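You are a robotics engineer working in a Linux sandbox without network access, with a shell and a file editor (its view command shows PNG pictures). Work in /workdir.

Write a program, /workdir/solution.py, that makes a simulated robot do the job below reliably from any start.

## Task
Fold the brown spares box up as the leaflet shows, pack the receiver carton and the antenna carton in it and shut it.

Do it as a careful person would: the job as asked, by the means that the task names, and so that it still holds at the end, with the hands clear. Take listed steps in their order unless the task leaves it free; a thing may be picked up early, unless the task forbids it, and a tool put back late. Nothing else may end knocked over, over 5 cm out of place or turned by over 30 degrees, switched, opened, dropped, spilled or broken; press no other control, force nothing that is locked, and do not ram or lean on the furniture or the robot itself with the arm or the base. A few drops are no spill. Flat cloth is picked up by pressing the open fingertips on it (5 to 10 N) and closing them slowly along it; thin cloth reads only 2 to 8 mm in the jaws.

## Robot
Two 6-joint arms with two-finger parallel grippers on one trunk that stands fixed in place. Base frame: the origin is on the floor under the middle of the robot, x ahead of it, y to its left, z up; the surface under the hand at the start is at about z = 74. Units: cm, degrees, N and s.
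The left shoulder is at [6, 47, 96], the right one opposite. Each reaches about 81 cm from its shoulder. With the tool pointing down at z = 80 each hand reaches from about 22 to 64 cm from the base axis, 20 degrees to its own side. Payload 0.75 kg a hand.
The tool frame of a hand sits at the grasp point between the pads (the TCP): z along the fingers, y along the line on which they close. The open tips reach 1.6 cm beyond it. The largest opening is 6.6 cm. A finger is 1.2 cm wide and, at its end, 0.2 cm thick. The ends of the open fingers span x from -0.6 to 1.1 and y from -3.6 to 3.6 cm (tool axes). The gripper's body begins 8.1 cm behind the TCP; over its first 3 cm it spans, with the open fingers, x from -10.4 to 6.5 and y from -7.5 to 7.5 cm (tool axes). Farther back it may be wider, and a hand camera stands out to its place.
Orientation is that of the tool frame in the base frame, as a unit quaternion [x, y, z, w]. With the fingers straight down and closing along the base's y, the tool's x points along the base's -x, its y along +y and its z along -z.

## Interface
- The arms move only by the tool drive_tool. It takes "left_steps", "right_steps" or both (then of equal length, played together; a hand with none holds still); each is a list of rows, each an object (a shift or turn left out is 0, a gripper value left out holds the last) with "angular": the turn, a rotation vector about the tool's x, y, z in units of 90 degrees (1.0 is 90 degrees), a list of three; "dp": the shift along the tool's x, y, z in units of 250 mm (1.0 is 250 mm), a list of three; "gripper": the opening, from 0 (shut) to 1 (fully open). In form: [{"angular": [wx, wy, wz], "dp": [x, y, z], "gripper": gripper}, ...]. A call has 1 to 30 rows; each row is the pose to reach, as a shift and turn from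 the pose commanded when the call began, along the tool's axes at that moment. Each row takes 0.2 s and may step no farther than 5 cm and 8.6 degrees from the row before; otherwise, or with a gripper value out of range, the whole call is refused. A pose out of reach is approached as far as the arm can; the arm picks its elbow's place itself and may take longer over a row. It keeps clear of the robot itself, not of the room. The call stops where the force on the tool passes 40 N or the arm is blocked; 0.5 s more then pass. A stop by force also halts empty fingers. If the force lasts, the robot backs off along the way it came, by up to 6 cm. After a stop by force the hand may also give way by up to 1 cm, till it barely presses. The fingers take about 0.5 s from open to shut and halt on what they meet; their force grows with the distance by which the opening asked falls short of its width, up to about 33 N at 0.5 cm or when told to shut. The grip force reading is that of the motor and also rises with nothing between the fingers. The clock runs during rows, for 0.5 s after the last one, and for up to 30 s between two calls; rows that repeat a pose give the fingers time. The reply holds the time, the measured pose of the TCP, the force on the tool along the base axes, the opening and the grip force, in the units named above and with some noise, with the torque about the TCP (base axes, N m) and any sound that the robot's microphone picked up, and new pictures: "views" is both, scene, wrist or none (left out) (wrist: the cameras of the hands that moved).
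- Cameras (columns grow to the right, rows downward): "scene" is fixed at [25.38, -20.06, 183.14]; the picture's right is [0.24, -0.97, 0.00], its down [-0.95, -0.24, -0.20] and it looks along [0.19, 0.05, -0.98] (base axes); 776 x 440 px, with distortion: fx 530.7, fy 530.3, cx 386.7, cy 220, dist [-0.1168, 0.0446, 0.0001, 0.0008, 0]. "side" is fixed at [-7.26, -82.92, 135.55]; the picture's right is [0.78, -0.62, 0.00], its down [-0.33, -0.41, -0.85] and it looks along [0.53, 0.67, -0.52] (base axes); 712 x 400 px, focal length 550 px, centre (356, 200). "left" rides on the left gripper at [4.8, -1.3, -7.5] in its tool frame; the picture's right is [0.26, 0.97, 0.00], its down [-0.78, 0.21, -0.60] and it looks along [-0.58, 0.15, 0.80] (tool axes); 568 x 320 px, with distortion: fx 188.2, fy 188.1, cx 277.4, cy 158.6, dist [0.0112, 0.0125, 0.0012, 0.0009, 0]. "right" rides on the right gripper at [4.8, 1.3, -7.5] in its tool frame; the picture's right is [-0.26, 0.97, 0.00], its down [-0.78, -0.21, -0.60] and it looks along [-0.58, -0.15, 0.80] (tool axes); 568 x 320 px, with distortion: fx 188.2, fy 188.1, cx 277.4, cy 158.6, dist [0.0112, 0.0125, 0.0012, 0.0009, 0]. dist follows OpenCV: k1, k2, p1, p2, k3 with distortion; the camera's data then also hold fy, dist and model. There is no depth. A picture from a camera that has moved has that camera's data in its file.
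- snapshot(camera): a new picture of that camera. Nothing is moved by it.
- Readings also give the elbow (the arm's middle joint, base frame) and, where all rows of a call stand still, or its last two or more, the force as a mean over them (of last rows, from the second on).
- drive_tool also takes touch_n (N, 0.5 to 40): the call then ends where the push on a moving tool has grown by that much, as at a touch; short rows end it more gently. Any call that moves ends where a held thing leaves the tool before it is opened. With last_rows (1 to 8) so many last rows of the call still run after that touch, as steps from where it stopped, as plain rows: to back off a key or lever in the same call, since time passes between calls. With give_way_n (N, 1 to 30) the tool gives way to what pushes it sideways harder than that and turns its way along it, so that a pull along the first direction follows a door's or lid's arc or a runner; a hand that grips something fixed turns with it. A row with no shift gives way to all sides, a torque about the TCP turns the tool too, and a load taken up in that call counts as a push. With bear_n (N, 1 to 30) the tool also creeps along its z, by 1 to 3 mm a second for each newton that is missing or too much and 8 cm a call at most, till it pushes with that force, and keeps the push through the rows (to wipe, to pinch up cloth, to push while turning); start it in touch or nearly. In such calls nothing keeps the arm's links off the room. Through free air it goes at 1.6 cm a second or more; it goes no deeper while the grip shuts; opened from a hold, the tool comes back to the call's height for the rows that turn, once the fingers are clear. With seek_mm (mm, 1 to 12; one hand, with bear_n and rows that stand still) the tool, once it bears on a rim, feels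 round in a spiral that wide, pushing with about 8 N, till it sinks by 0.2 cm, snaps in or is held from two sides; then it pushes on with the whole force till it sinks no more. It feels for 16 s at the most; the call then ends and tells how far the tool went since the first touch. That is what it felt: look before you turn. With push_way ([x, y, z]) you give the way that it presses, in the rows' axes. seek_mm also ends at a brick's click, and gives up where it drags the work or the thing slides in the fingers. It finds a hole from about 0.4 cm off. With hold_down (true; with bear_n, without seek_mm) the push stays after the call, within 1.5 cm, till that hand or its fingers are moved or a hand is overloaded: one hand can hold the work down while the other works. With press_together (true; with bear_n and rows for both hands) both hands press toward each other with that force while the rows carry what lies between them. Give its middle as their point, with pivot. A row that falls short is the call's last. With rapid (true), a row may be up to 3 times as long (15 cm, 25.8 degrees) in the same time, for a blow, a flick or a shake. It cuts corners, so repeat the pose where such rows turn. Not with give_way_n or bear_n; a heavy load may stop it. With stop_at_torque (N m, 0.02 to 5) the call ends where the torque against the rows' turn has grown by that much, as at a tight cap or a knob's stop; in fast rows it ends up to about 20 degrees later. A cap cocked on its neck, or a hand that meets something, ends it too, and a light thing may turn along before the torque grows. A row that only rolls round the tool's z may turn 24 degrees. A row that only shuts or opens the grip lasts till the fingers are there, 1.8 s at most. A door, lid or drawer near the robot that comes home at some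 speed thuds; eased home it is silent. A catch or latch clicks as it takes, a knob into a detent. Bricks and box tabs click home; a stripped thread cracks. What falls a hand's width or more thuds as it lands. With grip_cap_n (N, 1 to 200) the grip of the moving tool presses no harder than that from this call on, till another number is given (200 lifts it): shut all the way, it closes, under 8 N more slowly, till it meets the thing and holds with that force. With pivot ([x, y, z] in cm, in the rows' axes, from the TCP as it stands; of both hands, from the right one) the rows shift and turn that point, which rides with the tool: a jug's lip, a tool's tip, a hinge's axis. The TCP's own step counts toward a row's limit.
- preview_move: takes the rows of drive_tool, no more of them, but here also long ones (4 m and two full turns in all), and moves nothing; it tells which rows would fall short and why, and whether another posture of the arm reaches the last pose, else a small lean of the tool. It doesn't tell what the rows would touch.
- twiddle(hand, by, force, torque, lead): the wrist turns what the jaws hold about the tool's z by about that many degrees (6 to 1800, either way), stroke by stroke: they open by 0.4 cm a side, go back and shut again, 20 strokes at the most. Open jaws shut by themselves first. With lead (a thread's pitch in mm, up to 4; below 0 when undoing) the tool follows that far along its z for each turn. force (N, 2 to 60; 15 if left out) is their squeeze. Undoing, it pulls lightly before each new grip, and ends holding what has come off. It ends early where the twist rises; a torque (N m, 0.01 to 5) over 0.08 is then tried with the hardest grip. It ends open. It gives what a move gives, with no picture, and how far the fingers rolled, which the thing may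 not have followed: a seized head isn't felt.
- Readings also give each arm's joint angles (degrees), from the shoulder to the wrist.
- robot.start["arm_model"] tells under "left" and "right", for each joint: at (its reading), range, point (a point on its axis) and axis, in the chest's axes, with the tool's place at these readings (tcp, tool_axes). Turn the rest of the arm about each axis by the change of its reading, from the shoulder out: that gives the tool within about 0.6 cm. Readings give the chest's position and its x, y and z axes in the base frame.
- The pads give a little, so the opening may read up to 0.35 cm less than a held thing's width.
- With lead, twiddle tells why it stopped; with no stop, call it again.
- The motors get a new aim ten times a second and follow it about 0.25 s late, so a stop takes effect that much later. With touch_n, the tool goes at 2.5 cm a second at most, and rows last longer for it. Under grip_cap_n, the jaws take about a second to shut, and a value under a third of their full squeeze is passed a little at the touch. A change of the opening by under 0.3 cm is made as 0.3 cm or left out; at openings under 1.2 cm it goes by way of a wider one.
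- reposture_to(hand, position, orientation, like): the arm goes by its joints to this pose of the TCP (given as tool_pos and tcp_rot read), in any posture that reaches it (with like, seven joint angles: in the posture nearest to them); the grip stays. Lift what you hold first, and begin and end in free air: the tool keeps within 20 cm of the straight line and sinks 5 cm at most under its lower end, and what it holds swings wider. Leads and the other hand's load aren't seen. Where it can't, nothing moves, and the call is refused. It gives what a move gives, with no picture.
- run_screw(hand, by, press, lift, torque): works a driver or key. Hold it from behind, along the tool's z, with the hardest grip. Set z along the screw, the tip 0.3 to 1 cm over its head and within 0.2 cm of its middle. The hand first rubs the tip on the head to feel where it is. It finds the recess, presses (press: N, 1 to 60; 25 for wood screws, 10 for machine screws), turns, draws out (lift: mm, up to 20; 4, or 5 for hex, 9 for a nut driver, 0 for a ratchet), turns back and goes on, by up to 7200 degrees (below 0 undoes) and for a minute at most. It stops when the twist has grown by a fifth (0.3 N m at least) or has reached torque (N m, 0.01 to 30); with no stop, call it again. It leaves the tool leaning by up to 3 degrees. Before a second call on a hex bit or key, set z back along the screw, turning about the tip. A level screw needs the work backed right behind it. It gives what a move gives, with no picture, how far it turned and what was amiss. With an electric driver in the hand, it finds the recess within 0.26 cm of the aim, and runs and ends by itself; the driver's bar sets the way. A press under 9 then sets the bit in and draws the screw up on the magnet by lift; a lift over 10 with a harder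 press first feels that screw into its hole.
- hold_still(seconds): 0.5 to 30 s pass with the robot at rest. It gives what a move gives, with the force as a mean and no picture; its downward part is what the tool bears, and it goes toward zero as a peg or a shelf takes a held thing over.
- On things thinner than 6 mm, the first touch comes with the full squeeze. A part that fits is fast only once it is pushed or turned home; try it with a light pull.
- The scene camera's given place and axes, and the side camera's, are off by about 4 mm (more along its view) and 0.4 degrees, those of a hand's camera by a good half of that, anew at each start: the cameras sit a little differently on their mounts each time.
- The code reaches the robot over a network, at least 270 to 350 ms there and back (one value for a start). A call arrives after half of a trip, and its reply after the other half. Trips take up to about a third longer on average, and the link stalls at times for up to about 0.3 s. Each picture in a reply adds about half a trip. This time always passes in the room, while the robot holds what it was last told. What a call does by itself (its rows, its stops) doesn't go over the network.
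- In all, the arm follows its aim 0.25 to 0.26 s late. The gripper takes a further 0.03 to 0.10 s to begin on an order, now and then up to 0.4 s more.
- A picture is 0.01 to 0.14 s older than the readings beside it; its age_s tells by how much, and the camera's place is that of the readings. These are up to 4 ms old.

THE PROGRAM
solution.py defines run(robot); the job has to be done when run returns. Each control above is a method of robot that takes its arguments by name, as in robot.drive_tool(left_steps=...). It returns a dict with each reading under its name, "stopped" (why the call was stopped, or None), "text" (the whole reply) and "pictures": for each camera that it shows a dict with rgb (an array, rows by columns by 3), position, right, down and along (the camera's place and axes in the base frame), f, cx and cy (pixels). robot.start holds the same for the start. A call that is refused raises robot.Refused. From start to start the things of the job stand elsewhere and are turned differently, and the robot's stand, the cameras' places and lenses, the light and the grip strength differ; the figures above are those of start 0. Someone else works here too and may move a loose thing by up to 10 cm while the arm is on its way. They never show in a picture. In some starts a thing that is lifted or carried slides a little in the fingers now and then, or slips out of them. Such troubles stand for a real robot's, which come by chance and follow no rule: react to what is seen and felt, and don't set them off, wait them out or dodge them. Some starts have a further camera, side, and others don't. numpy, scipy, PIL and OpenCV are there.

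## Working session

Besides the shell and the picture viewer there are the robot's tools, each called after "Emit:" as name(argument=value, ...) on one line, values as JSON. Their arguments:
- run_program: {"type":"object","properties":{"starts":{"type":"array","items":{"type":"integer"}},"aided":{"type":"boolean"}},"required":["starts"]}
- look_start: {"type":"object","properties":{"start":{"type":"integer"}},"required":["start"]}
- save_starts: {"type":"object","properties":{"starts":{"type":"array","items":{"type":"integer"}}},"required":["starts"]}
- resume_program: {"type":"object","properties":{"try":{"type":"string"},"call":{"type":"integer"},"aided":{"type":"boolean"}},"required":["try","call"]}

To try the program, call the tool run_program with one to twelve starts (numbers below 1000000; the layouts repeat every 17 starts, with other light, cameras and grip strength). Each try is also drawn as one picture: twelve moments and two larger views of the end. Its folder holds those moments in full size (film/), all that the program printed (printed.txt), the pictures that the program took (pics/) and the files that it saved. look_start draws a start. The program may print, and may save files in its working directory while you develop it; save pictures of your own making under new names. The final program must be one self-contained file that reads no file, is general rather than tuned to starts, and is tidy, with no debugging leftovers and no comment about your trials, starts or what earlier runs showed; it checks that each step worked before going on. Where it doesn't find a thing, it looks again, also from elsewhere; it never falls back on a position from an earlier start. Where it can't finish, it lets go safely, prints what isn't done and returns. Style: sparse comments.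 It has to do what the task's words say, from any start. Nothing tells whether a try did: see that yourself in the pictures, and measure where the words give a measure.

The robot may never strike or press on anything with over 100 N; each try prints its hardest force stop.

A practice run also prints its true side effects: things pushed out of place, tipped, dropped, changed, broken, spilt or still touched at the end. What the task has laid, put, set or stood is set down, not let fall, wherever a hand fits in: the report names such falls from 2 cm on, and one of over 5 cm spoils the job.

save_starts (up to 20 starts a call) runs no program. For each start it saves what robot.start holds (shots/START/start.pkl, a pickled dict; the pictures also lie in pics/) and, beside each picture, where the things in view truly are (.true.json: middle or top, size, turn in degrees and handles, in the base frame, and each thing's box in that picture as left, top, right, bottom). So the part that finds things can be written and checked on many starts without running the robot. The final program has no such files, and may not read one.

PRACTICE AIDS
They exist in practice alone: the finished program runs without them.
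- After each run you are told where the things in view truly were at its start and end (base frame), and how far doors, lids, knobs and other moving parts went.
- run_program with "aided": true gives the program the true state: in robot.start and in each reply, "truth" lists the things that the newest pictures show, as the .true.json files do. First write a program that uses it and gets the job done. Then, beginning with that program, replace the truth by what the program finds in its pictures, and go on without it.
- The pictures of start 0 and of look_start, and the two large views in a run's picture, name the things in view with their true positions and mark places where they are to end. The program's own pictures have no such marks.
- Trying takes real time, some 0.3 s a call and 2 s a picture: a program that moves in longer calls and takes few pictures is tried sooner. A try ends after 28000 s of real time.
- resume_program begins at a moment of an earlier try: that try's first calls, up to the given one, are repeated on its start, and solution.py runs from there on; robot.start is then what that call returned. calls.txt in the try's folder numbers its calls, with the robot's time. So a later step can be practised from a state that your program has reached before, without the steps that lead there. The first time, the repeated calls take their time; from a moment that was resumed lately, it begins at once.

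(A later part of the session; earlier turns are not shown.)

```bash
cd /workdir; cat dev/base.py dev/kin.py dev/bot.py dev/hand.py dev/aid.py
```

```text
import numpy as np, pickle, glob, re
from scipy.spatial.transform import Rotation as Rot, Slerp
np.set_printoptions(precision=2, suppress=True, linewidth=170)
SH = {'left': np.array([6., 47, 96]), 'right': np.array([6., -47, 96])}
def unit(v):
    v = np.asarray(v, float); return v / np.linalg.norm(v)
def rz(a): return Rot.from_euler('z', a, degrees=True).as_matrix()
def rot(ax, a): return Rot.from_rotvec(unit(ax) * np.radians(a)).as_matrix()
def frame(z, y):
    z = unit(z); y = unit(np.asarray(y, float) - np.dot(y, z) * z)
    return np.column_stack([np.cross(y, z), y, z])
DOWN = frame([0, 0, -1], [0, 1, 0])
def rvec(R): return np.degrees(Rot.from_matrix(R).as_rotvec())
X, Y, Z = np.eye(3)
def sd(a): return np.sin(np.radians(a))
def cd(a): return np.cos(np.radians(a))
def td(a): return np.tan(np.radians(a))
LIM = np.array([[-175, 175], [-104, 70], [2, 178], [-175, 175], [-105, 126], [-175, 175.]])
L1, L2, L3, BEND = 30.594, 30.0, 20.0, 11.31
def rx(a): return rot([1, 0, 0], a)
def ry(a): return rot([0, 1, 0], a)
SGN = {'left': -1, 'right': 1}
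FLANGE = np.array([[0, 0, 1.], [0, 1, 0], [-1, 0, 0]])
def fk(h, q, links=False):
    s = SGN[h]; W = rz(s * q[0])
    elbow = SH[h] + W @ ry(q[1] + BEND) @ [0, 0, L1]
    F = W @ ry(q[1] + q[2] - 90); wrist = elbow + F[:, 0] * L2
    R = F @ rx(s * q[3]) @ ry(q[4]) @ rx(s * q[5]) @ FLANGE
    return (elbow, wrist) if links else (wrist + R[:, 2] * L3, R)
def ik(h, p, R):
    s = SGN[h]; d = p - R[:, 2] * L3 - SH[h]; n = np.linalg.norm(d)
    az = np.degrees(np.arctan2(d[1], d[0])); n = min(n, L1 + L2 - 1e-6)
    a = np.degrees(np.arccos((L1 ** 2 + n * n - L2 ** 2) / (2 * L1 * n)))
    b = np.degrees(np.arccos((n * n - L1 ** 2 - L2 ** 2) / (2 * L1 * L2)))
    q1 = np.degrees(np.arctan2(np.hypot(d[0], d[1]), d[2])) - a - BEND; q2 = b + BEND
    M = (rz(az) @ ry(q1 + q2 - 90)).T @ R @ FLANGE.T
    q4 = np.degrees(np.arccos(np.clip(M[0, 0], -1, 1)))
    q3 = np.degrees(np.arctan2(M[1, 0], -M[2, 0])); q5 = np.degrees(np.arctan2(M[0, 1], M[0, 2]))
    return np.array([s * az, q1, q2, s * q3, q4, s * q5])
def true_pose(h, q, error):
    """The tool's pose at these readings; error holds six joint offsets and the shift of the arm's foot."""
    p, R = fk(h, q + error[:6])
    return p + error[6:], R
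def jac(h, q):
    p, R = fk(h, q); J = np.zeros((6, 6))
    for j in range(6):
        d = np.zeros(6); d[j] = 0.01
        p2, R2 = fk(h, q + d)
        J[:3, j] = (p2 - p) / 100 / np.radians(0.01); J[3:, j] = rvec(R2 @ R.T) / 0.01
    return J
PLAY = np.array([.2, .52, .46, .25, .12, .2])
STIFF = np.array([73, 250, 220, 75, 95, 16.])
class Stopped(Exception): pass
class Bot:
    """Moves the arms in true coordinates: joint errors, play and give are allowed for."""
    def __init__(s, robot):
        s.robot = robot; s.last = dict(robot.start); s.log = []; s.sounds = []
        s.dq = {h: np.zeros(9) for h in SH}
        s.side = {h: np.zeros(6) for h in SH}
        s.cmd, s.aim = {}, {}
        for h in SH: s.settle(h)
        s.keep('start', {}, robot.start)
    def keep(s, name, args, r):
        d = {k: v for k, v in r.items() if k != 'pictures'}
        d['cams'] = {c: {k: v for k, v in p.items() if k != 'rgb'} for c, p in (r.get('pictures') or {}).items()}
        s.log.append((name, args, d, dict(s.cmd), dict(s.aim), dict(s.dq)))
    def save(s): pickle.dump(s.log, open('log.pkl', 'wb'))
    def read(s, h):
        return np.array(s.last[h + '_tool_pos'], float), Rot.from_quat(s.last[h + '_tcp_rot']).as_matrix()
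    def pose(s, h): return true_pose(h, ik(h, *s.read(h)), s.dq[h])
    def joints(s, h, p, R): return ik(h, p - s.dq[h][6:], R) - s.dq[h][:6]
    def reaches(s, h, p, R, spare=1.0):
        q = s.joints(h, p, R); p, R = fk(h, q)
        return np.linalg.norm(p - L3 * R[:, 2] - SH[h]) < 58.5 - spare and np.all((q > LIM[:, 0] + 4) & (q < LIM[:, 1] - 4))
    def settle(s, h): s.cmd[h] = s.read(h); s.aim[h] = s.pose(h) + (np.zeros(3),)
    def correct(s, h, dq):
        s.aim[h] = true_pose(h, s.joints(h, *s.aim[h][:2]), dq) + s.aim[h][2:]; s.dq[h] = dq
    def call(s, name, **kw):
        r = getattr(s.robot, name)(**kw); s.last.update(r)
        s.sounds.append(r.get('heard') or '')
        s.keep(name, kw, r)
        return r
    def heard(s, word, since): return sum(str(sound).count(word) for sound in s.sounds[since:])
    def dense(s, h, way, v, w, df):
        p0, R0, F0 = s.aim[h]; out = []
        for p, R, *more in way:
            o = more[0] if more else {}
            p = np.asarray(p, float); rv = rvec(R0.T @ R); F = np.asarray(o.get('F', (0, 0, 0)), float)
            n = o.get('n') or max(1, int(np.ceil(max(np.linalg.norm(p - p0) / o.get('v', v), np.linalg.norm(rv) / w, np.linalg.norm(F - F0) / df))))
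            for i in range(1, n + 1):
                out.append((p0 + (p - p0) * i / n, R0 @ Rot.from_rotvec(np.radians(rv) * i / n).as_matrix(), F0 + (F - F0) * i / n, o.get('g')))
            p0, R0, F0 = p, R, F
        return out
    def order(s, h, p, R, F):
        p0, R0, F0 = s.aim[h]; q0 = s.joints(h, p0, R0); q = s.joints(h, p, R); J = jac(h, q)[:3]
        dq = q - q0; dt = J.T @ (F - F0)
        s.side[h] = np.clip(s.side[h] + dq / 0.15 + np.degrees(dt / STIFF) / 0.3 * (np.abs(dq) < 0.1), -1, 1)
        s.aim[h] = (p, R, F)
        return fk(h, q + PLAY * s.side[h] + np.degrees(J.T @ F / STIFF))
    def go(s, v=3.0, w=6.0, df=4.0, hold=0, left=None, right=None, free=False, carry=False, **kw):
        P = {h: s.dense(h, way, v, w, df) for h, way in (('left', left), ('right', right)) if way}
        n = max(len(x) for x in P.values()) + hold
        for h in P: P[h] += [P[h][-1]] * (n - len(P[h]))
        k = 0
        while k < n:
            args = dict(kw)
            for h in P:
                p0, R0 = s.cmd[h]; rows = []
                for p, R, F, g in P[h][k:k + 24]:
                    p, R = s.order(h, p, R, F)
                    row = {'dp': (R0.T @ (p - p0) / 25).tolist(), 'angular': (rvec(R0.T @ R) / 90).tolist()}
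                    if g is not None: row['gripper'] = float(g)
                    rows.append(row)
                args[h + '_steps'] = rows; s.cmd[h] = (p, R)
            r = s.call('drive_tool', **args)
            odd = [l for l in r['text'].split('\n') if re.search('reach|sound|heard|click|thud', l)]
            if odd: dbg(f'  [{len(s.log) - 1}] NOTE', [l[:150] for l in odd])
            if r['stopped']:
                for h in P: s.settle(h)
                if carry or 'left the tool' not in r['stopped']: raise Stopped(r['stopped'])
                k += int(re.search(r'row (\d+)', r['stopped'] + ' row 24')[1]); dbg('  left the tool')
            else: k += 24
        for h in P:
            if free is True or free == h:
                s.cmd[h] = fk(h, ik(h, *s.cmd[h]) + 0.8 * (ik(h, *s.read(h)) - s.joints(h, *s.aim[h][:2])))
        return r
OPEN = 6.6
AHEAD, BEHIND, TO_FRONT, TO_LID = (0, -1), (0, 1), (1, 0), (-1, 0)
def lean(ax, ay, jaw=AHEAD): return frame([-td(ax), -td(ay), -1], [jaw[0], jaw[1], 0])
class Hand:
    """One hand, with places given for a fingertip (k: -1 or 1, 0 between them) in the frame of the box or another thing."""
    def __init__(s, job, h, thing=None): s.job, s.B, s.h, s.thing = job, job.B, h, thing
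    def on(s, thing): return Hand(s.job, s.h, thing)
    @property
    def w(s): return s.B.last[s.h + '_grip_width']
    @property
    def squeeze(s): return s.B.last[s.h + '_grasp_force']
    def tip(s, k=0):
        p, R = s.B.pose(s.h); box = s.thing or s.job.box
        return box.R.T @ (p + R @ [0.4, k * s.w / 2, 1.6] - box.c)
    def at(s, P, R, k=0, w=None, grip=None, F=(0, 0, 0), **o):
        box = s.thing or s.job.box; R = box.R @ R
        if grip is not None: o['g'] = grip / OPEN
        if w is None: w = s.w if grip is None else grip
        return box.W(*P) - R @ [0.4, k * w / 2, 1.6], R, {**o, 'F': box.R @ np.array(F, float)}
    def reaches(s, P, R, spare=1.0): return s.B.reaches(s.h, *s.at(P, R)[:2], spare)
    def go(s, *way, **kw): return s.B.go(**{s.h: list(way)}, **kw)
    def travel(s, p, R, o={}, z=88):
        p0, R0, _ = s.B.aim[s.h]; up = lambda p: np.append(p[:2], max(p[2], z))
        qa, qb = ik(s.h, up(p0), R0), ik(s.h, up(p), R)
        n = int(max(np.linalg.norm(up(p) - up(p0)) / 6, np.abs(qb - qa).max() / 10)) + 1
        way = [(up(p0), R0)] + [fk(s.h, qa + (qb - qa) * i / n) for i in range(1, n + 1)]
        way = [(up(a), b) for a, b in way]
        way[-1] += (o,)
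        s.go(*way, (p, R), hold=2, free=True)
    def land(s, P, R, k=0, force=2):
        s.go(s.at(np.add(P, 1.0 * Z), R, k), v=1, hold=2, free=True)
        s.go(s.at(np.add(P, 0.6 * Z), R, k), v=.2, hold=2, free=True)
        s.go(s.at(np.add(P, -0.3 * Z), R, k), v=.4, hold=1)
        s.B.aim[s.h] = s.B.pose(s.h) + (-3 * Z,)
        s.go(s.at(s.tip(k), R, k, F=-force * Z), hold=1)
    def hold(s, P, R, w=1.5, force=15):
        s.travel(*s.at(np.add(P, 8 * Z), R, grip=w)); s.land(P, R, force=force)
    def lift(s, dz=2):
        p, R = s.B.pose(s.h); s.go((p, R), (p + dz * Z, s.B.aim[s.h][1]), v=1)
    def park(s):
        home = np.array([28, 42 if s.h == 'left' else -46, 102.])
        if np.linalg.norm(s.B.aim[s.h][0] - home) < 1: return
        if s.B.aim[s.h][2].any(): s.lift()
        s.travel(home, DOWN)
SHORT = {'right side': ('side', 1), 'left side': ('side', -1), 'right front ear': ('ear', 1, -1), 'right back ear': ('ear', 1, 1), 'left front ear': ('ear', -1, -1), 'left back ear': ('ear', -1, 1),
         'front wall': 'front', 'wall top': 'top', 'inner wall': 'inner', 'back wall': 'back', 'lid': 'lid', 'right lid wing': ('wing', 1), 'left lid wing': ('wing', -1), 'lid flap': 'flap'}
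def nick(k): return k[:3] if isinstance(k, str) else k[0][0].upper() + 'NF'[k[1] < 0] + ('' if len(k) < 3 else 'bf'[k[2] < 0])
def true_state(r):
    T = {t['name']: t for t in r.get('truth', [])}
    return T.get('brown spares box'), {SHORT[n[17:]]: t['now'] for n, t in T.items() if 'now' in t and n[17:] in SHORT}, T
STATE = None; LAST = None
def dbg(*a):
    with open('dbg.txt', 'a') as f: print(*a, file=f)
def tell(J, tag=''):
    b, f, _ = true_state(J.B.last); e = ''
    if b:
        d = J.box.R.T @ (np.array(b['centre']) - J.box.c); e = f"({b['centre'][0]},{b['centre'][1]},{b['yaw'] % 360:.0f}) d({d[0]:.1f},{d[1]:.1f},{(b['yaw'] - J.box.yaw + 180) % 360 - 180:.0f})" + (f" t{b['tilt']}" if b['tilt'] else '')
    dbg(f'[{len(J.B.log)-1}]', tag, '|', e, ' '.join(f'{nick(k)}={f[k]:.0f}' for k in SHORT.values() if abs(f.get(k, 0)) > 1.5))
def peek(J, cam, tag=''):
    J.B.call('snapshot', camera=cam); J.B.log[-1][2]['box'] = vars(J.box).copy(); tell(J, tag)
def stash(J, i):
    J.B.log[-1][2]['state'] = pickle.dumps((J.B.cmd, J.B.aim, J.B.dq, J.B.side, J.eyes.error, vars(J.box), J.edge, {k: vars(c) for k, c in J.cartons.items()}, i))
def unstash(J):
    if not STATE: return 0
    i, state, last = STATE; J.B.log *= i + 1; J.B.last.update(last)
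    J.B.cmd, J.B.aim, J.B.dq, J.B.side, J.eyes.error, b, J.edge, cs, i = pickle.loads(state); J.box = Blank(**b); J.cartons = {k: Blank(**c) for k, c in cs.items()}
    if len(J.B.dq['left']) == 6:
        for h in SH: J.B.dq[h] = np.append(J.B.dq[h], [0, 0, 0]); J.eyes.error[h] = np.append(J.eyes.error[h], [0, 0, 0])
    return i
```

```bash
cd /workdir; cat dev/vis.py dev/eyes.py dev/cart.py dev/rep.py; cat mk.sh rs.sh
```

```text
import cv2
from scipy.ndimage import map_coordinates
TABLE, CARD = 74.0, 0.3
def mirror(poly, u, v=1): return [(u * x, v * y) for x, y in poly]
def band(w0, y0, w1, y1): return [(w0, y0), (w1, y1), (-w1, y1), (-w0, y0)]
# Flat blank: name -> (parent, outline); an outline's last and first corner span its crease.
PANELS = {'base': (None, band(8.15, -8.7, 8.15, 8.65)),
          'front': ('base', band(8.15, -8.7, 8.15, -14.38)), 'top': ('front', band(7.75, -14.38, 7.75, -15.1)),
          'inner': ('top', band(7.75, -15.1, 7.5, -20.6)), 'back': ('base', band(8.15, 8.65, 8.15, 14.36)),
          'lid': ('back', band(7.7, 14.36, 7.7, 30.7)), 'flap': ('lid', band(7.2, 30.7, 6.1, 35.6))}
for u in (1, -1):
    PANELS['side', u] = 'base', mirror([(8.15, -8.35), (13.85, -8.35), (13.85, 8.35), (8.15, 8.35)], u)
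    PANELS['wing', u] = 'lid', mirror([(7.7, 15.1), (9.7, 16.2), (11.4, 18.3), (12.6, 20.4), (12.6, 28.1), (7.7, 29.9)], u)
    for v in (1, -1):
        PANELS['ear', u, v] = ('side', u), mirror([(8.45, 8.35), (8.45, 14.3), (12.7, 14.3), (13.65, 12.3), (13.65, 8.35)], u, v)
def rim(poly):
    """Per edge of a convex outline: start, end and outward normal."""
    a = np.array([(*c, 0.) for c in poly]); b = np.roll(a, -1, 0)
    n = np.cross(b - a, Z); n /= np.linalg.norm(n, axis=1)[:, None]
    return a, b, n * np.sign(np.sum(n * (a - a.mean(0)), 1))[:, None]
RIMS = {k: rim(poly) for k, (_, poly) in PANELS.items()}
def covers(k, Q, margin=0):
    a, _, n = RIMS[k]
    return np.all(Q @ n.T - np.sum(a * n, 1) < margin, -1)
def rim_points(k, step, creases):
    """Place, direction and outward normal of points round a panel, with or without its creases."""
    out = []
    for a, b, n in zip(*RIMS[k]):
        m = int(np.linalg.norm(b - a) / step)
        P = a + (b - a) * ((np.arange(m) + 0.5) / max(m, 1))[:, None]
        if not creases: P = P[~np.any([covers(j, P + 0.05 * n, 0.01) for j in PANELS if j != k], 0)]
        if k == 'inner' and n[1] < -0.9: P[(abs(P[:, 0]) > 2.9) & (abs(P[:, 0]) < 6), 1] -= 0.3
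        out += [(p, unit(b - a), n) for p in P]
    return np.array(out).reshape(-1, 3, 3)
BORDERS = {k: rim_points(k, 0.6, True) for k in PANELS}
CUTS = {k: rim_points(k, 0.2, False) for k in PANELS}
class Blank:
    """The box's place on the table and the angles of its creases."""
    def __init__(s, x, y, yaw, fold=None): s.x, s.y, s.yaw, s.fold = x, y, yaw, dict(fold or {})
    @property
    def c(s): return np.array([s.x, s.y, TABLE])
    @property
    def R(s): return rz(s.yaw)
    def W(s, *p): return s.c + s.R @ np.array(p, float)
    def frames(s):
        F = {'base': (s.R, s.c + CARD / 2 * Z)}
        for k, (parent, _) in PANELS.items():
            if parent:
                a, _, n = RIMS[k]; R, t = F[parent]
                H = rot(np.cross(Z, n[-1]), s.fold.get(k, 0))
                F[k] = R @ H, t + R @ (a[0] - H @ a[0])
        return F
    def depth(s, eye, P, F, skip=None):
        """For the rays from the eye through P: the nearest panel's distance, with P at 1."""
        best = np.full(len(P), np.inf)
        for k, (R, t) in F.items():
            if k == skip: continue
            e, d = R.T @ (eye - t), (P - eye) @ R
            m = -e[2] / np.where(abs(d[:, 2]) < 1e-9, 1e-9, d[:, 2])
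            best = np.where((m > 0) & (m < best) & covers(k, e + m[:, None] * d), m, best)
        return best
    def outline(s, eye, panels=PANELS, clear=0.6):
        """Points (panel, flat place, along, outward) of the edges that are seen against the table."""
        F = s.frames(); out = []
        for k in panels:
            R, t = F[k]; P, T, N = BORDERS[k].transpose(1, 0, 2)
            ray = P - R.T @ (eye - t); side = np.cross(ray, T)
            side *= np.sign(np.sum(side * N, 1))[:, None] / np.linalg.norm(side, axis=1)[:, None]
            P = P + np.sign(side[:, 2:]) * Z * CARD / 2
            seen = np.all([np.isinf(s.depth(eye, (P + d * side) @ R.T + t, F, k)) for d in (0.1, clear)], 0)
            out += [(k, P[seen], T[seen], side[seen])]
        return out
    def place(s, edges):
        F = s.frames()
        return [np.vstack([e[i] @ F[e[0]][0].T + (F[e[0]][1] if i == 1 else 0) for e in edges]) for i in (1, 2, 3)]
class View:
    def __init__(s, pic):
        s.rgb = np.asarray(pic['rgb'])[..., :3].astype(np.float32)
        s.p = np.array(pic['position'], float)
        s.R = Rot.from_matrix(np.column_stack([pic['right'], pic['down'], pic['along']])).as_matrix()
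        s.f = np.array([pic['f'], pic.get('fy', pic['f'])]); s.c = np.array([pic['cx'], pic['cy']])
        s.dist = np.zeros(5) if pic.get('dist') is None else np.array(pic['dist'], float)
        s.lum = np.log(cv2.GaussianBlur(s.rgb[..., 0] + s.rgb[..., 1], (0, 0), 0.7) + 20)
        s.dim = np.percentile(s.lum, 75) - 0.95
    def project(s, P, p=None, R=None):
        Q = (P - (s.p if p is None else p)) @ (s.R if R is None else R)
        z = np.maximum(Q[..., 2], 0.3 * np.linalg.norm(Q, axis=-1)); x, y = Q[..., 0] / z, Q[..., 1] / z
        k1, k2, p1, p2, k3 = s.dist; r = x * x + y * y; k = 1 + r * (k1 + r * (k2 + r * k3))
        x, y = x * k + 2 * p1 * x * y + p2 * (r + 2 * x * x), y * k + p1 * (r + 2 * y * y) + 2 * p2 * x * y
        return np.stack([x, y], -1) * s.f + s.c
    def sample(s, img, uv):
        return map_coordinates(img, [uv[..., 1], uv[..., 0]], order=1, cval=np.nan)
    def normals(s, P, T, N):
        uv = s.project(P); t = s.project(P + 0.05 * T) - uv; t /= np.linalg.norm(t, axis=1)[:, None] + 1e-9
        n = t[:, ::-1] * [1, -1]
        return uv, t, n * np.sign(np.sum(n * (s.project(P + 0.05 * N) - uv), 1))[:, None]
    def find_edges(s, P, T, N, reach):
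        """Where the picture steps from card to brighter table near each point: pixel, normal, found."""
        uv, t, n = s.normals(P, T, N); d = np.arange(-reach - 3, reach + 3.1, 0.5)
        line = uv[:, None] + d[:, None] * n[:, None]
        L = np.mean([s.sample(s.lum, line + a * t[:, None]) for a in (-1.5, 0, 1.5)], 0)
        rise = np.nan_to_num(L[:, 8:-4] - L[:, 4:-8]); lo, hi = L[:, :-12], L[:, 12:]
        rise[~((hi - lo > 0.02) & (lo > s.dim))] = 0
        i = np.clip(np.argmax(np.minimum(rise, 0.25) + 0.1 * rise - 0.03 * abs(d[6:-6]) / reach, 1), 1, rise.shape[1] - 2)
        a, b, c = (rise[np.arange(len(i)), i + j] for j in (-1, 0, 1))
        shift = d[6:-6][i] + 0.25 * np.clip((a - c) / np.minimum(a - 2 * b + c, -1e-6), -2, 2)
        return uv + shift[:, None] * n, n, (b > 0.035) & (a > 0) & (c > 0)
def solve(residual, x, prior, scale, rounds=4):
    """Robust Gauss-Newton; prior holds each unknown's spread about zero."""
    for _ in range(rounds):
        r = residual(x); J = np.column_stack([(residual(x + 1e-3 * e) - r) / 1e-3 for e in np.eye(len(x))])
        w = 1 / (1 + (r / scale) ** 2) ** 2
        x = x - np.linalg.solve(J.T @ (J * w[:, None]) + np.diag(1 / prior ** 2), J.T @ (w * r) + x / prior ** 2)
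    return x, residual(x)
def turn(v): return Rot.from_rotvec(np.radians(v)).as_matrix()
def aim_camera(view, box, search=8):
    """Corrects the view's pose till the known blank lies where it is seen; returns the points that fit."""
    P, T, N = box.place(box.outline(view.p)); R0 = view.R
    if search:
        blur = cv2.GaussianBlur(view.lum, (0, 0), 2); best = -1
        uv, t, n = view.normals(P, T, N)
        for a in np.arange(-search, search + 0.1, 1):
            for b in np.arange(-search, search + 0.1, 1):
                for c in (-search / 2, 0, search / 2):
                    R = R0 @ turn([a, b, c]); uv = view.project(P, R=R)
                    step = np.nan_to_num(view.sample(blur, uv + 3 * n) - view.sample(blur, uv - 3 * n))
                    score = np.sum(np.clip(step, -0.12, 0.12) * (abs(step) < 0.6))
                    if score > best: best, view.R = score, R
    for reach in (8, 6, 4, 3, 2):
        P, T, N = box.place(box.outline(view.p))
        uv, n, ok = view.find_edges(P, T, N, reach); P, uv, n = P[ok], uv[ok], n[ok]
        x, r = solve(lambda x: np.sum((view.project(P, view.p + x[:3], view.R @ turn(x[3:])) - uv) * n, 1),
                     np.zeros(6), np.array([1, 1, 1, 3, 3, 3.]), reach / 2)
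        view.p, view.R = view.p + x[:3], view.R @ turn(x[3:])
    ok = abs(r) < 1.2
    return P[ok], uv[ok], n[ok], r[ok]
STEP = 0.25
GRID = np.stack(np.meshgrid(np.arange(0, 85, STEP), np.arange(-70, 65, STEP), TABLE, indexing='ij'), -1)[:, :, 0]
def cell(P): return (np.asarray(P)[..., :2] - GRID[0, 0, :2]) / STEP
class Map:
    """A picture laid out on the table's plane, in colours relative to the wood's."""
    def __init__(s, view, height=0):
        uv = view.project(GRID + height * Z).astype(np.float32)
        rgb = cv2.remap(cv2.GaussianBlur(view.rgb, (0, 0), 0.7), uv[..., 0], uv[..., 1], cv2.INTER_LINEAR)
        s.seen = rgb.sum(-1) > 0; L = np.log(rgb + 8)
        C = np.stack([np.log(rgb[..., 0] + rgb[..., 1] + 20), L[..., 0] - L[..., 1], L[..., 1] - L[..., 2]], -1)
        pool = C[s.seen & (abs(GRID[..., 0] - 42) < 12) & (abs(GRID[..., 1]) < 50)]
        s.lum, s.red, s.yellow = (C - np.median(pool[pool[:, 0] >= np.percentile(pool[:, 0], 65)], 0)).transpose(2, 0, 1)
        s.warm = s.seen & (abs(s.red) < 0.2) & (abs(s.yellow) < 0.2) & (s.lum > -0.8)
def search_box(view, box, yaws, reach):
    """The box's place, within reach of where it was, at which its outline meets the most edges."""
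    M = Map(view); L = cv2.GaussianBlur(M.lum, (0, 0), 1.6)
    G = np.stack(np.gradient(L), -1); size = np.linalg.norm(G, axis=-1, keepdims=True)
    G = (G / np.maximum(size, 0.03) * cv2.erode(M.warm.astype(np.uint8), np.ones((7, 7)))[..., None]).astype(np.float32)
    near = np.linalg.norm(GRID - box.c, axis=-1) < reach; found = []
    for yaw in yaws:
        b = Blank(box.x, box.y, yaw, box.fold); P, T, N = b.place(b.outline(view.p))
        flat = lambda P: view.p + (P - view.p) * ((TABLE - view.p[2]) / (P[:, 2] - view.p[2]))[:, None]
        n = np.cross(flat(P + T) - flat(P), Z); n *= (np.sign(np.sum(n * (flat(P + 0.1 * N) - flat(P)), 1)) / np.linalg.norm(n, axis=1))[:, None]
        ij = np.round((flat(P) - b.c)[:, :2] / STEP).astype(int); r = np.abs(ij).max()
        K = np.zeros((2 * r + 1, 2 * r + 1, 2), np.float32); K[ij[:, 0] + r, ij[:, 1] + r] = n[:, :2]
        S = near * sum(cv2.filter2D(G[..., i], -1, K[..., i], borderType=cv2.BORDER_CONSTANT) for i in (0, 1))
        i = np.unravel_index(np.argmax(S), S.shape); found.append((S[i] / len(P), *GRID[i][:2], yaw))
    score, x, y, yaw = max(found)
    return Blank(x, y, yaw, box.fold), score
def fit_box(views, box, creases=(), reaches=(5, 3, 2)):
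    """Refines the box's place and the named creases on the views; also gives the share of the outline that fits."""
    for reach in reaches:
        seen = []; total = 0
        for v in views:
            edges = box.outline(v.p); uv, n, ok = v.find_edges(*box.place(edges), reach)
            seen.append((v, edges, uv, n, ok)); total += len(ok)
        def moved(x): return Blank(box.x + x[0], box.y + x[1], box.yaw + x[2], {**box.fold, **{k: box.fold.get(k, 0) + a for k, a in zip(creases, x[3:])}})
        def residual(x):
            b = moved(x)
            return np.concatenate([np.sum((v.project(b.place(e)[0]) - uv) * n, 1)[ok] for v, e, uv, n, ok in seen])
        x, r = solve(residual, np.zeros(3 + len(creases)), np.array([1, 1, 2] + [5.] * len(creases)), reach / 2, 3)
        box = moved(x)
    return box, np.sum(abs(r) < 1) / total
def dark_line(views, box, k):
    """How well a panel's cut edges lie on the dark line that the card's flutes show."""
    F = box.frames(); R, t = F[k]; P, T, N = CUTS[k].transpose(1, 0, 2) @ R.T; P = P + t; found = []
    for v in views:
        ray = (v.p - P) / np.linalg.norm(v.p - P, axis=1)[:, None]
        uv, _, n = v.normals(P, T, np.cross(ray, T) + 1e-6)
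        width = np.maximum(0.3 * v.f[0] / np.linalg.norm(v.p - P, axis=1), 2)[:, None]
        a, b, c = (v.sample(v.lum, uv + j * width * n) for j in (-1, 0, 1)); sides = np.minimum(a, c)
        ok = (np.sum(ray * N, 1) > 0.35) & (box.depth(v.p, P, F, k) > 0.99) & (sides > v.dim)
        found += list(np.clip(sides - b, -0.1, 0.4)[ok])
    return np.sum(found) / (len(found) + 12)
def crease_angle(views, box, k, angles):
    scores = [dark_line(views, Blank(box.x, box.y, box.yaw, {**box.fold, k: a}), k) for a in angles]
    return angles[np.argmax(scores)], max(scores)
SPREAD = {'scene': [.4] * 6, 'left': [.2] * 3 + [.25] * 3 + [1.5, .4, .4, 3, 3, 3] + [1, 1, .5]}
SPREAD['right'] = SPREAD['left']
class Eyes:
    """The cameras, with the errors of their mounts and of the arms' joints."""
    def __init__(s, bot):
        s.bot = bot; s.error = {c: np.zeros(len(p)) for c, p in SPREAD.items()}; s.marks = []; s.places = []
    def placed(s, v, e):
        if v.cam == 'scene': return v.given[0] + e[:3], v.given[1] @ turn(e[3:])
        p, R = true_pose(v.cam, v.q, e[6:])
        return p + R @ (v.given[0] + e[:3]), R @ turn(e[3:6]) @ v.given[1]
    def take(s, cam):
        v = View(s.bot.call('snapshot', camera=cam)['pictures'][cam]); v.cam = cam; v.given = v.p, v.R
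        if cam != 'scene':
            p, R = s.bot.read(cam); v.q = ik(cam, p, R); v.given = R.T @ (v.p - p), R.T @ v.R
        v.p, v.R = s.placed(v, s.error[cam])
        return v
    def calibrate(s, views, box):
        """Fits the errors to these views of the flat blank, and to earlier ones; returns the blank's place."""
        marks = []; s.places.append([box.x, box.y, box.yaw]); i = len(s.places) - 1
        for v in views:
            P, uv, n, r = aim_camera(v, box, 0 if v.cam == 'scene' else 3 if s.error[v.cam].any() else 8)
            if len(r) > 45: marks.append((v, i, (P - box.c) @ box.R, uv, n))
        s.adjust(s.marks + marks, 6)
        box = Blank(*s.places[i]); marks = []
        for v in views:
            v.p, v.R = s.placed(v, s.error[v.cam])
            P, T, N = box.place(box.outline(v.p)); uv, n, ok = v.find_edges(P, T, N, 3)
            marks.append((v, i, (P[ok] - box.c) @ box.R, uv[ok], n[ok]))
        s.marks += marks; r = s.adjust(s.marks, 1.2)
        for h in SH: s.bot.correct(h, s.error[h][6:])
        dbg('calibrated', [len(m[2]) for m in marks], np.mean(abs(r) < 1).round(2), s.error['left'][6:], s.error['right'][6:])
        return Blank(*s.places[i])
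    def adjust(s, marks, scale):
        def unpack(x): return dict(zip(SPREAD, np.split(x[:36], [6, 21]))), start + x[36:].reshape(-1, 3)
        def residual(x):
            error, places = unpack(x); out = []
            for v, i, P, uv, n in marks:
                b = Blank(*places[i])
                out.append(np.sum((v.project(P @ b.R.T + b.c, *s.placed(v, error[v.cam])) - uv) * n, 1))
            return np.concatenate(out) / 2
        start = np.array(s.places)
        x, r = solve(residual, np.concatenate([*s.error.values(), 0 * start.ravel()]),
                     np.concatenate([*SPREAD.values(), 3 + 0 * start.ravel()]), scale / 2, 6)
        s.error, places = unpack(x); s.places = list(places)
        return 2 * r
CARTONS = {'receiver': (9.2, 5.2), 'antenna': (12.0, 4.2)}
THICK = 1.6
IN_REACH = np.linalg.norm(GRID[..., :2] - SH['left'][:2], axis=-1) < 72
def search_carton(view, name, near=None, reach=14):
    """The carton's place, found by its colour and size, and how well it matches (1 is perfect)."""
    M = Map(view, THICK / 2)
    if name == 'antenna':
        glare = np.clip((-M.red - 0.02) / 0.04, 0, 0.8) * (M.lum > -0.15) * (M.yellow > -0.32)
        tint = np.maximum(glare, np.clip((M.yellow - M.red - 0.06) / 0.1, 0, 1) * (M.red < 0.06) * (M.lum > -1))
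    else: tint = np.clip((-M.yellow - M.red - 0.12) / 0.15, 0, 1) * (M.lum - M.yellow - M.red > -0.4)
    tint, clutter = (cv2.GaussianBlur(a.astype(np.float32), (0, 0), 1.2) for a in (tint * M.seen, np.maximum(tint, ~M.warm)))
    allowed = IN_REACH if near is None else np.linalg.norm(GRID - near.c, axis=-1) < reach
    Q = np.stack(np.mgrid[-34:35, -34:35, :1], -1)[:, :, 0] * STEP; found = []
    for yaw in range(0, 180, 3):
        out = np.max(abs(Q @ rz(yaw))[..., :2] - np.divide(CARTONS[name], 2), -1)
        inside, ring = np.clip(0.5 - out / STEP, 0, 1), np.clip(0.5 - (abs(out - 0.8) - 0.6) / STEP, 0, 1)
        S = allowed * (cv2.filter2D(tint, -1, inside / inside.sum()) - cv2.filter2D(clutter, -1, ring / ring.sum()))
        i = np.unravel_index(np.argmax(S), S.shape); found.append((S[i], *GRID[i][:2], yaw))
    score, x, y, yaw = max(found)
    return Blank(x, y, yaw), score
import sys,glob,os; sys.path.insert(0,'/workdir/dev')
from lib import *
import lib
from util import loadpic
lib.dbg=print
class Run:
    def __init__(s,name):
        s.dir=sorted(glob.glob(f'/workdir/runs/{name}*'))[0]; s.L=L=pickle.load(open(s.dir+'/log.pkl','rb'))
        files=[f for f in glob.glob(s.dir+'/pics/*.png') if not f.split('/')[-1].startswith('000')]
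        files.sort(key=lambda f:int(f.split('/')[-1].split('_')[0]))
        idx=[(j,c) for j,e in enumerate(L) if e[0]!='start' for c in e[2]['cams']]
        s.pics=dict((j,(c,f)) for (j,c),f in zip(idx,files[len(files)-len(idx):])); s.last=[]; last={}
        for e in L: last={**last,**e[2]}; s.last.append(last)
        s.states={j:pickle.loads(e[2]['state']) for j,e in enumerate(L) if 'state' in e[2]}
    def error(s,j): return {c:np.append(e,[0,0,0])[:len(SPREAD[c])] for c,e in s.states[max([k for k in s.states if k<=j] or [min(s.states)])][4].items()}
    def view(s,j,error=None):
        c,f=s.pics[j]; assert c in f; last=s.last[j]
        class B:
            def call(s,*a,**k): return {'pictures':{c:loadpic(f)}}
            def read(s,h): return np.array(last[h+'_tool_pos']),Rot.from_quat(last[h+'_tcp_rot']).as_matrix()
        E=Eyes(B()); E.error=error or s.error(j); return E.take(c)
    def truth(s,j):
        b,f,_=true_state(s.L[j][2]); return b and Blank(*b['centre'][:2],b['yaw']%360,f)
    def box(s,j):
        k=max(i for i in range(j+1) if 'box' in s.L[i][2]); return Blank(**s.L[k][2]['box'])
def tile(ims,cols,out='/workdir/a.png'):
    h=max(i.shape[0] for i in ims); w=max(i.shape[1] for i in ims); M=np.zeros((h*((len(ims)+cols-1)//cols),w*cols,3),np.uint8)
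    for j,im in enumerate(ims): M[j//cols*h:j//cols*h+im.shape[0],j%cols*w:j%cols*w+im.shape[1]]=im
    cv2.imwrite(out,M[...,::-1])
def wire(v,box,s=1.4,tag=''):
    im=cv2.resize(v.rgb.astype(np.uint8),None,fx=s,fy=s,interpolation=cv2.INTER_CUBIC)
    if box:
        F=box.frames()
        for k,(R,t) in F.items():
            P=BORDERS[k][:,0]@R.T+t; ok=box.depth(v.p,P,F,k)>0.99
            for q in v.project(P[ok]): cv2.circle(im,tuple(np.int32((q+.5)*s-.5)),1,(255,0,255),-1)
    cv2.putText(im,tag,(5,18),0,.6,(255,0,255),2); return im
def crop(v,box,s=2.4,tag='',draw=False,c=(0,8,0),hw=(85,130)):
    im=wire(v,box if draw else None,s); c=np.int32(v.project(box.W(*c))*s); h,w=int(hw[0]*s),int(hw[1]*s)
    im=im[max(c[1]-h,0):c[1]+h,max(c[0]-w,0):c[0]+w].copy(); cv2.putText(im,tag,(5,18),0,.6,(255,0,255),2); return im
if __name__=='__main__':
    # rep.py RUN cols [w]call...   (w: draw believed box with true folds)
    r=Run(sys.argv[1]); ims=[]
    for a in sys.argv[3:]:
        j=int(a.strip('w')); v=r.view(j); b=r.box(j); t=r.truth(j)
        if t: b.fold={**b.fold,**t.fold}
        ims.append(crop(v,b,2.2,str(j),'w' in a) if v.cam=='scene' else wire(v,b if 'w' in a else None,1.0+0.4*('w' in a),str(j)))
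    tile(ims,int(sys.argv[2]))
#!/bin/sh
cd /workdir/dev; cat base.py kin.py bot.py vis.py eyes.py cart.py hand.py aid.py > lib.py; cat lib.py "$@" > ../solution.py
#!/bin/sh
# rs.sh RUN CALL : solution resuming at the step stashed at that call
cd /workdir; python3 - "$1" "$2" <<'PY'
import sys,glob,pickle
L=pickle.load(open(sorted(glob.glob('/workdir/runs/%s*/log.pkl'%sys.argv[1]))[0],'rb')); i=int(sys.argv[2]); last={}
for e in L[:i+1]: last.update({k:v for k,v in e[2].items() if k.startswith(('left_','right_'))})
open('/workdir/dev/state.py','w').write(f"STATE = {i}, {L[i][2]['state']!r}, {last!r}\n")
PY
echo "LAST = ${3:-None}" >> dev/state.py; ./mk.sh state.py job.py; python3 -c "import solution"
```

```bash
cd /workdir; cat runs/046_start13/dbg.txt | cut -c1-260 | tail -32; echo; cat runs/047_start13/dbg.txt | cut -c1-220; echo; cat runs/048_start13/dbg.txt | cut -c1-220; ls start0/pics; ls runs/035*/ runs/035*/film | head -40
```

```text
[278] look slid 0.53 0.66 | (38.2,-1.2,177) d(0.4,-0.2,0) 
[280] hover (0, -1) | (38.2,-1.2,177) d(0.4,-0.2,0) SN=77 SF=75
[293] rolled [-0.16 -0.37  0.15] [array([-0.  , -0.04,  0.15]), 5.9, 11.9, (5.88, 11.6), (5.88, 11.1), (5.86, 9.9), (5.84, 10.0), (5.8, 8.2), (5.75, 7.5), (5.69, 6.0)] | (38.4,-1.2,177) d(0.2,-0.2,0) SN=77 SF=75 top=9 inn=36
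[297] look pinched 0.51 0.65 | (38.5,-1.0,177) d(0.4,-0.2,0) inn=14
== [297] fold the back ears in
[308] ear [ 0.03 -0.01 -0.16] | (38.5,-1.2,177) d(0.4,0.0,0) SN=74 SF=74 ENb=146 inn=14
[314] ear [ 0.    0.02 -0.12] | (38.5,-1.2,177) d(0.4,0.0,0) SN=74 SF=72 ENb=79 EFb=147 inn=14
[320] look ears 0.50 0.52 | (38.5,-1.2,177) d(0.4,-0.2,0) ENb=79 inn=14
== [320] fold the front ears in
[331] ear [-0.06 -0.05 -0.07] | (38.5,-1.2,177) d(0.4,-0.2,0) SN=74 SF=69 ENf=147 ENb=79 EFb=80 inn=14
[337] ear [0.26 0.11 0.01] | (38.5,-1.2,177) d(0.4,-0.2,0) SN=74 SF=71 ENf=80 ENb=79 EFf=144 EFb=80 inn=14
[343] look ears 0.55 0.64 | (38.5,-1.2,177) d(0.4,-0.2,0) ENf=80 ENb=79 inn=14
== [343] roll the front wall over
[354] up | (38.8,-0.9,177) d(0.1,-0.5,0) SN=74 SF=68 ENf=86 ENb=79 EFf=85 EFb=80 fro=80 top=8 inn=26
[357] rest | (38.8,-1.0,177) d(0.1,-0.4,0) SN=74 SF=68 ENf=80 ENb=79 EFf=78 EFb=80 fro=39 inn=16
[368] braced [-0.32  3.88  4.71] 3.36 0.0 | (39.0,-0.9,177) d(-0.1,-0.5,0) SN=87 SF=83 ENf=83 ENb=82 EFf=78 EFb=82 fro=37 inn=16
[370] up | (39.0,-0.9,177) d(-0.1,-0.5,0) SN=88 SF=83 ENf=90 ENb=82 EFf=91 EFb=82 fro=90 top=8 inn=25
[373] 90 [-0.57 -0.14  0.35] 4.83 1.0 | (39.0,-0.9,177) d(-0.1,-0.5,0) SN=88 SF=83 ENf=90 ENb=81 EFf=95 EFb=81 fro=90 top=49 inn=34
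  left the tool
[377] 89 [-0.55  0.04  0.49] 3.91 1.2 | (39.0,-1.0,177) d(-0.1,-0.4,0) SN=87 SF=84 ENf=90 ENb=81 EFf=92 EFb=80 fro=90 top=43 inn=82
  shut 3.53 [-0.28 -6.78  1.94] 2.0
  left the tool
  shut 2.9 [-0.16 -7.2   1.55] 1.7
  left the tool
  shut 2.25 [-0.02 -7.57  1.33] 1.0
  shut 1.39 [ 0.03 -8.02  1.17] 3.4
  left the tool
  shut 0.88 [-0.06 -8.34  1.45] 14.5
  shut 0.82 [-0.09 -8.38  1.51] 29.1
[388] shut | (38.9,-1.2,177) d(-0.0,-0.2,0) t1 SN=88 SF=88 ENf=90 ENb=78 EFf=90 EFb=76 fro=90 top=58 inn=121
[391] open | (39.1,0.2,177) d(-0.2,-1.6,0) SN=87 SF=87 ENf=89 ENb=71 EFf=89 EFb=76 fro=85 top=37 inn=90
[397] look tray 0.10 0.10 | (28.1,35.6,182) d(19.0,-44.3,3) t33 SN=78 SF=76 ENf=80 ENb=62 EFf=77 EFb=62 fro=38 top=17 inn=95 lid=3

== [343] roll the front wall over
[354] up | (38.7,-0.9,177) d(0.2,-0.5,0) SN=74 SF=68 ENf=86 ENb=79 EFf=85 EFb=80 fro=80 top=8 inn=27
[357] rest | (38.8,-0.9,177) d(0.1,-0.5,0) SN=74 SF=68 ENf=80 ENb=79 EFf=78 EFb=80 fro=39 inn=16
[368] braced [-0.31  3.88  4.74] 3.34 0.1 | (39.0,-0.8,177) d(-0.1,-0.6,0) SN=88 SF=82 ENf=83 ENb=82 EFf=78 EFb=82 fro=37 inn=16
[370] up | (39.0,-0.8,177) d(-0.1,-0.6,0) t1 SN=88 SF=83 ENf=90 ENb=82 EFf=91 EFb=82 fro=90 top=9 inn=26
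[373] 90 [-0.56 -0.23  0.38] 4.83 1.2 | (39.0,-0.8,177) d(-0.1,-0.6,0) SN=89 SF=83 ENf=90 ENb=81 EFf=95 EFb=80 fro=90 top=48 inn=35
  left the tool
[377] 89 [-0.62 -0.03  0.52] 3.89 0.7 | (39.1,-0.9,177) d(-0.2,-0.5,0) SN=88 SF=84 ENf=90 ENb=82 EFf=93 EFb=80 fro=90 top=41 inn=84
  left the tool
  shut 3.44 [-0.31 -6.99  2.08] 1.9
  shut 2.9 [-0.09 -7.3   1.69] 0.6
  shut 2.1 [ 0.15 -7.6   1.61] 3.1
  left the tool
  shut 1.45 [ 0.17 -7.91  1.54] 2.8
  left the tool
  shut 0.82 [ 0.05 -8.24  1.46] 29.7
  shut 0.82 [ 0.05 -8.24  1.46] 30.9
[389] shut | (38.7,-1.4,177) d(0.1,0.0,0) SN=88 SF=88 ENf=90 ENb=79 EFf=90 EFb=78 fro=90 top=59 inn=121
[391] drag 8 0.84 [ 0.02 -8.25  1.45] 13.3 | (38.7,-1.4,177) d(0.1,0.0,0) SN=88 SF=88 ENf=90 ENb=79 EFf=90 EFb=78 fro=90 top=60 inn=119
[393] drag 16 0.9 [ 0.02 -8.26  0.96] 12.2 | (38.7,-1.4,177) d(0.1,0.0,0) SN=88 SF=88 ENf=90 ENb=79 EFf=90 EFb=78 fro=90 top=61 inn=119
[395] drag 22 0.88 [ 0.08 -8.27  0.41] 10.9 | (38.7,-1.4,177) d(0.1,0.0,0) SN=88 SF=88 ENf=90 ENb=79 EFf=90 EFb=78 fro=90 top=61 inn=118
[397] drag 28 0.86 [ 0.07 -8.27  0.4 ] 10.8 | (38.7,-1.4,177) d(0.1,0.0,0) SN=88 SF=88 ENf=90 ENb=79 EFf=90 EFb=78 fro=90 top=61 inn=118

== [343] roll the front wall over
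[354] up | (38.6,-1.0,177) d(0.3,-0.4,0) SN=74 SF=68 ENf=86 ENb=79 EFf=85 EFb=80 fro=80 top=8 inn=27
[357] rest | (38.7,-0.9,177) d(0.2,-0.5,0) SN=74 SF=68 ENf=80 ENb=79 EFf=78 EFb=80 fro=39 inn=16
[368] braced [-0.28  3.92  4.68] 3.36 0.0 | (38.9,-0.9,177) d(-0.0,-0.5,0) SN=87 SF=83 ENf=82 ENb=81 EFf=78 EFb=82 fro=37 inn=16
[370] up | (38.9,-0.9,177) d(-0.0,-0.5,0) SN=87 SF=83 ENf=90 ENb=81 EFf=91 EFb=82 fro=90 top=9 inn=26
  left the tool
[375] over [-0.67 -0.17  0.6 ] 4.05 5.1 | (39.0,-1.1,177) d(-0.1,-0.3,0) SN=88 SF=83 ENf=90 ENb=81 EFf=96 EFb=83 fro=90 top=52 inn=36
  left the tool
[378] press [-0.68  0.16  1.  ] 3.36 10.2 | (39.0,-1.7,177) d(-0.2,0.3,0) SN=86 SF=83 ENf=89 ENb=81 EFf=89 EFb=80 fro=85 top=54 inn=45
[380] press [-0.6   0.01  0.6 ] 3.3 7.8 | (38.8,-1.4,177) d(0.0,-0.0,0) SN=85 SF=85 ENf=89 ENb=79 EFf=89 EFb=80 fro=87 top=53 inn=73
[385] upright [-0.13  0.13  0.29] 4.16 0.2 | (38.8,-1.3,177) d(0.0,-0.1,0) SN=86 SF=86 ENf=89 ENb=79 EFf=89 EFb=80 fro=88 top=48 inn=95
  left the tool
  left the tool
  left the tool
[393] shut 0.82 [ 0.18 -8.33  0.93] 29.7 | (38.5,-1.3,177) d(0.3,-0.1,0) SN=88 SF=88 ENf=90 ENb=79 EFf=90 EFb=75 fro=90 top=58 inn=121
  left the tool
[401] back 3.28 2.5 | (38.5,-1.2,177) d(0.4,-0.2,0) SN=86 SF=86 ENf=89 ENb=79 EFf=89 EFb=75 fro=88 top=39 inn=101
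[404] over [-0.1   0.09  0.32] 4.12 0.7 | (38.6,-2.1,177) d(0.2,0.7,0) SN=85 SF=85 ENf=87 ENb=81 EFf=88 EFb=84 fro=75 top=30 inn=82
[406] press [-0.13  0.31  0.82] 3.53 9.5 | (38.6,-2.2,177) d(0.2,0.8,0) SN=85 SF=85 ENf=88 ENb=81 EFf=88 EFb=84 fro=76 top=21 inn=92
[408] press [-0.14  0.28  0.72] 3.57 11.1 | (38.7,-2.2,177) d(0.1,0.8,0) SN=86 SF=86 ENf=88 ENb=80 EFf=88 EFb=83 fro=76 top=25 inn=90
  left the tool
[413] upright [-0.16  0.04  0.15] 4.18 0.1 | (38.7,-2.2,177) d(0.1,0.8,0) SN=87 SF=87 ENf=90 ENb=79 EFf=90 EFb=80 fro=89 top=45 inn=107
  left the tool
  left the tool
[421] shut 0.82 [ 0.33 -8.4   0.85] 30.6 | (38.3,-1.2,177) d(0.6,-0.2,0) SN=88 SF=88 ENf=90 ENb=79 EFf=90 EFb=75 fro=90 top=58 inn=121
  left the tool
[429] back 3.28 3.1 | (38.4,-1.1,177) d(0.5,-0.3,0) SN=86 SF=86 ENf=89 ENb=79 EFf=89 EFb=74 fro=88 top=39 inn=101
  left the tool
[433] over [-0.1   0.06  0.31] 3.97 2.3 | (38.6,-2.2,178) d(0.2,0.8,1) SN=86 SF=85 ENf=88 ENb=79 EFf=87 EFb=84 fro=74 top=31 inn=81
[435] press [-0.11  0.32  0.76] 3.55 11.7 | (38.6,-2.2,178) d(0.2,0.8,1) SN=86 SF=86 ENf=88 ENb=78 EFf=88 EFb=81 fro=75 top=24 inn=90
[437] press [-0.11  0.29  0.71] 3.55 11.7 | (38.6,-2.2,178) d(0.2,0.8,1) SN=87 SF=87 ENf=88 ENb=78 EFf=88 EFb=81 fro=75 top=25 inn=90
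  left the tool
[443] upright [-0.17 -0.01  0.07] 4.18 0.4 | (38.6,-2.2,178) d(0.2,0.8,1) SN=87 SF=87 ENf=90 ENb=78 EFf=90 EFb=80 fro=89 top=46 inn=108
  left the tool
  left the tool
  left the tool
[452] shut 0.82 [ 0.23 -8.68  0.72] 30.2 | (38.3,-0.9,177) d(0.6,-0.5,0) SN=88 SF=88 ENf=90 ENb=78 EFf=90 EFb=74 fro=90 top=59 inn=121
  left the tool
[460] back 3.23 3.6 | (38.1,-1.1,177) d(0.8,-0.3,0) t1 SN=87 SF=87 ENf=89 ENb=78 EFf=89 EFb=76 fro=88 top=40 inn=106
000_left.json
000_left.png
000_right.json
000_right.png
000_scene.json
000_scene.png
000_side.json
000_side.png
runs/035_start10/:
calls.txt
film
film.png
log.pkl
pics
printed.txt
solution.py

runs/035_start10/film:
00_720s.png
01_720s.png
02_760s.png
03_760s.png
04_760s.png
05_801s.png
06_801s.png
07_815s.png
08_815s.png
09_815s.png
10_815s.png
11_815s.png
```

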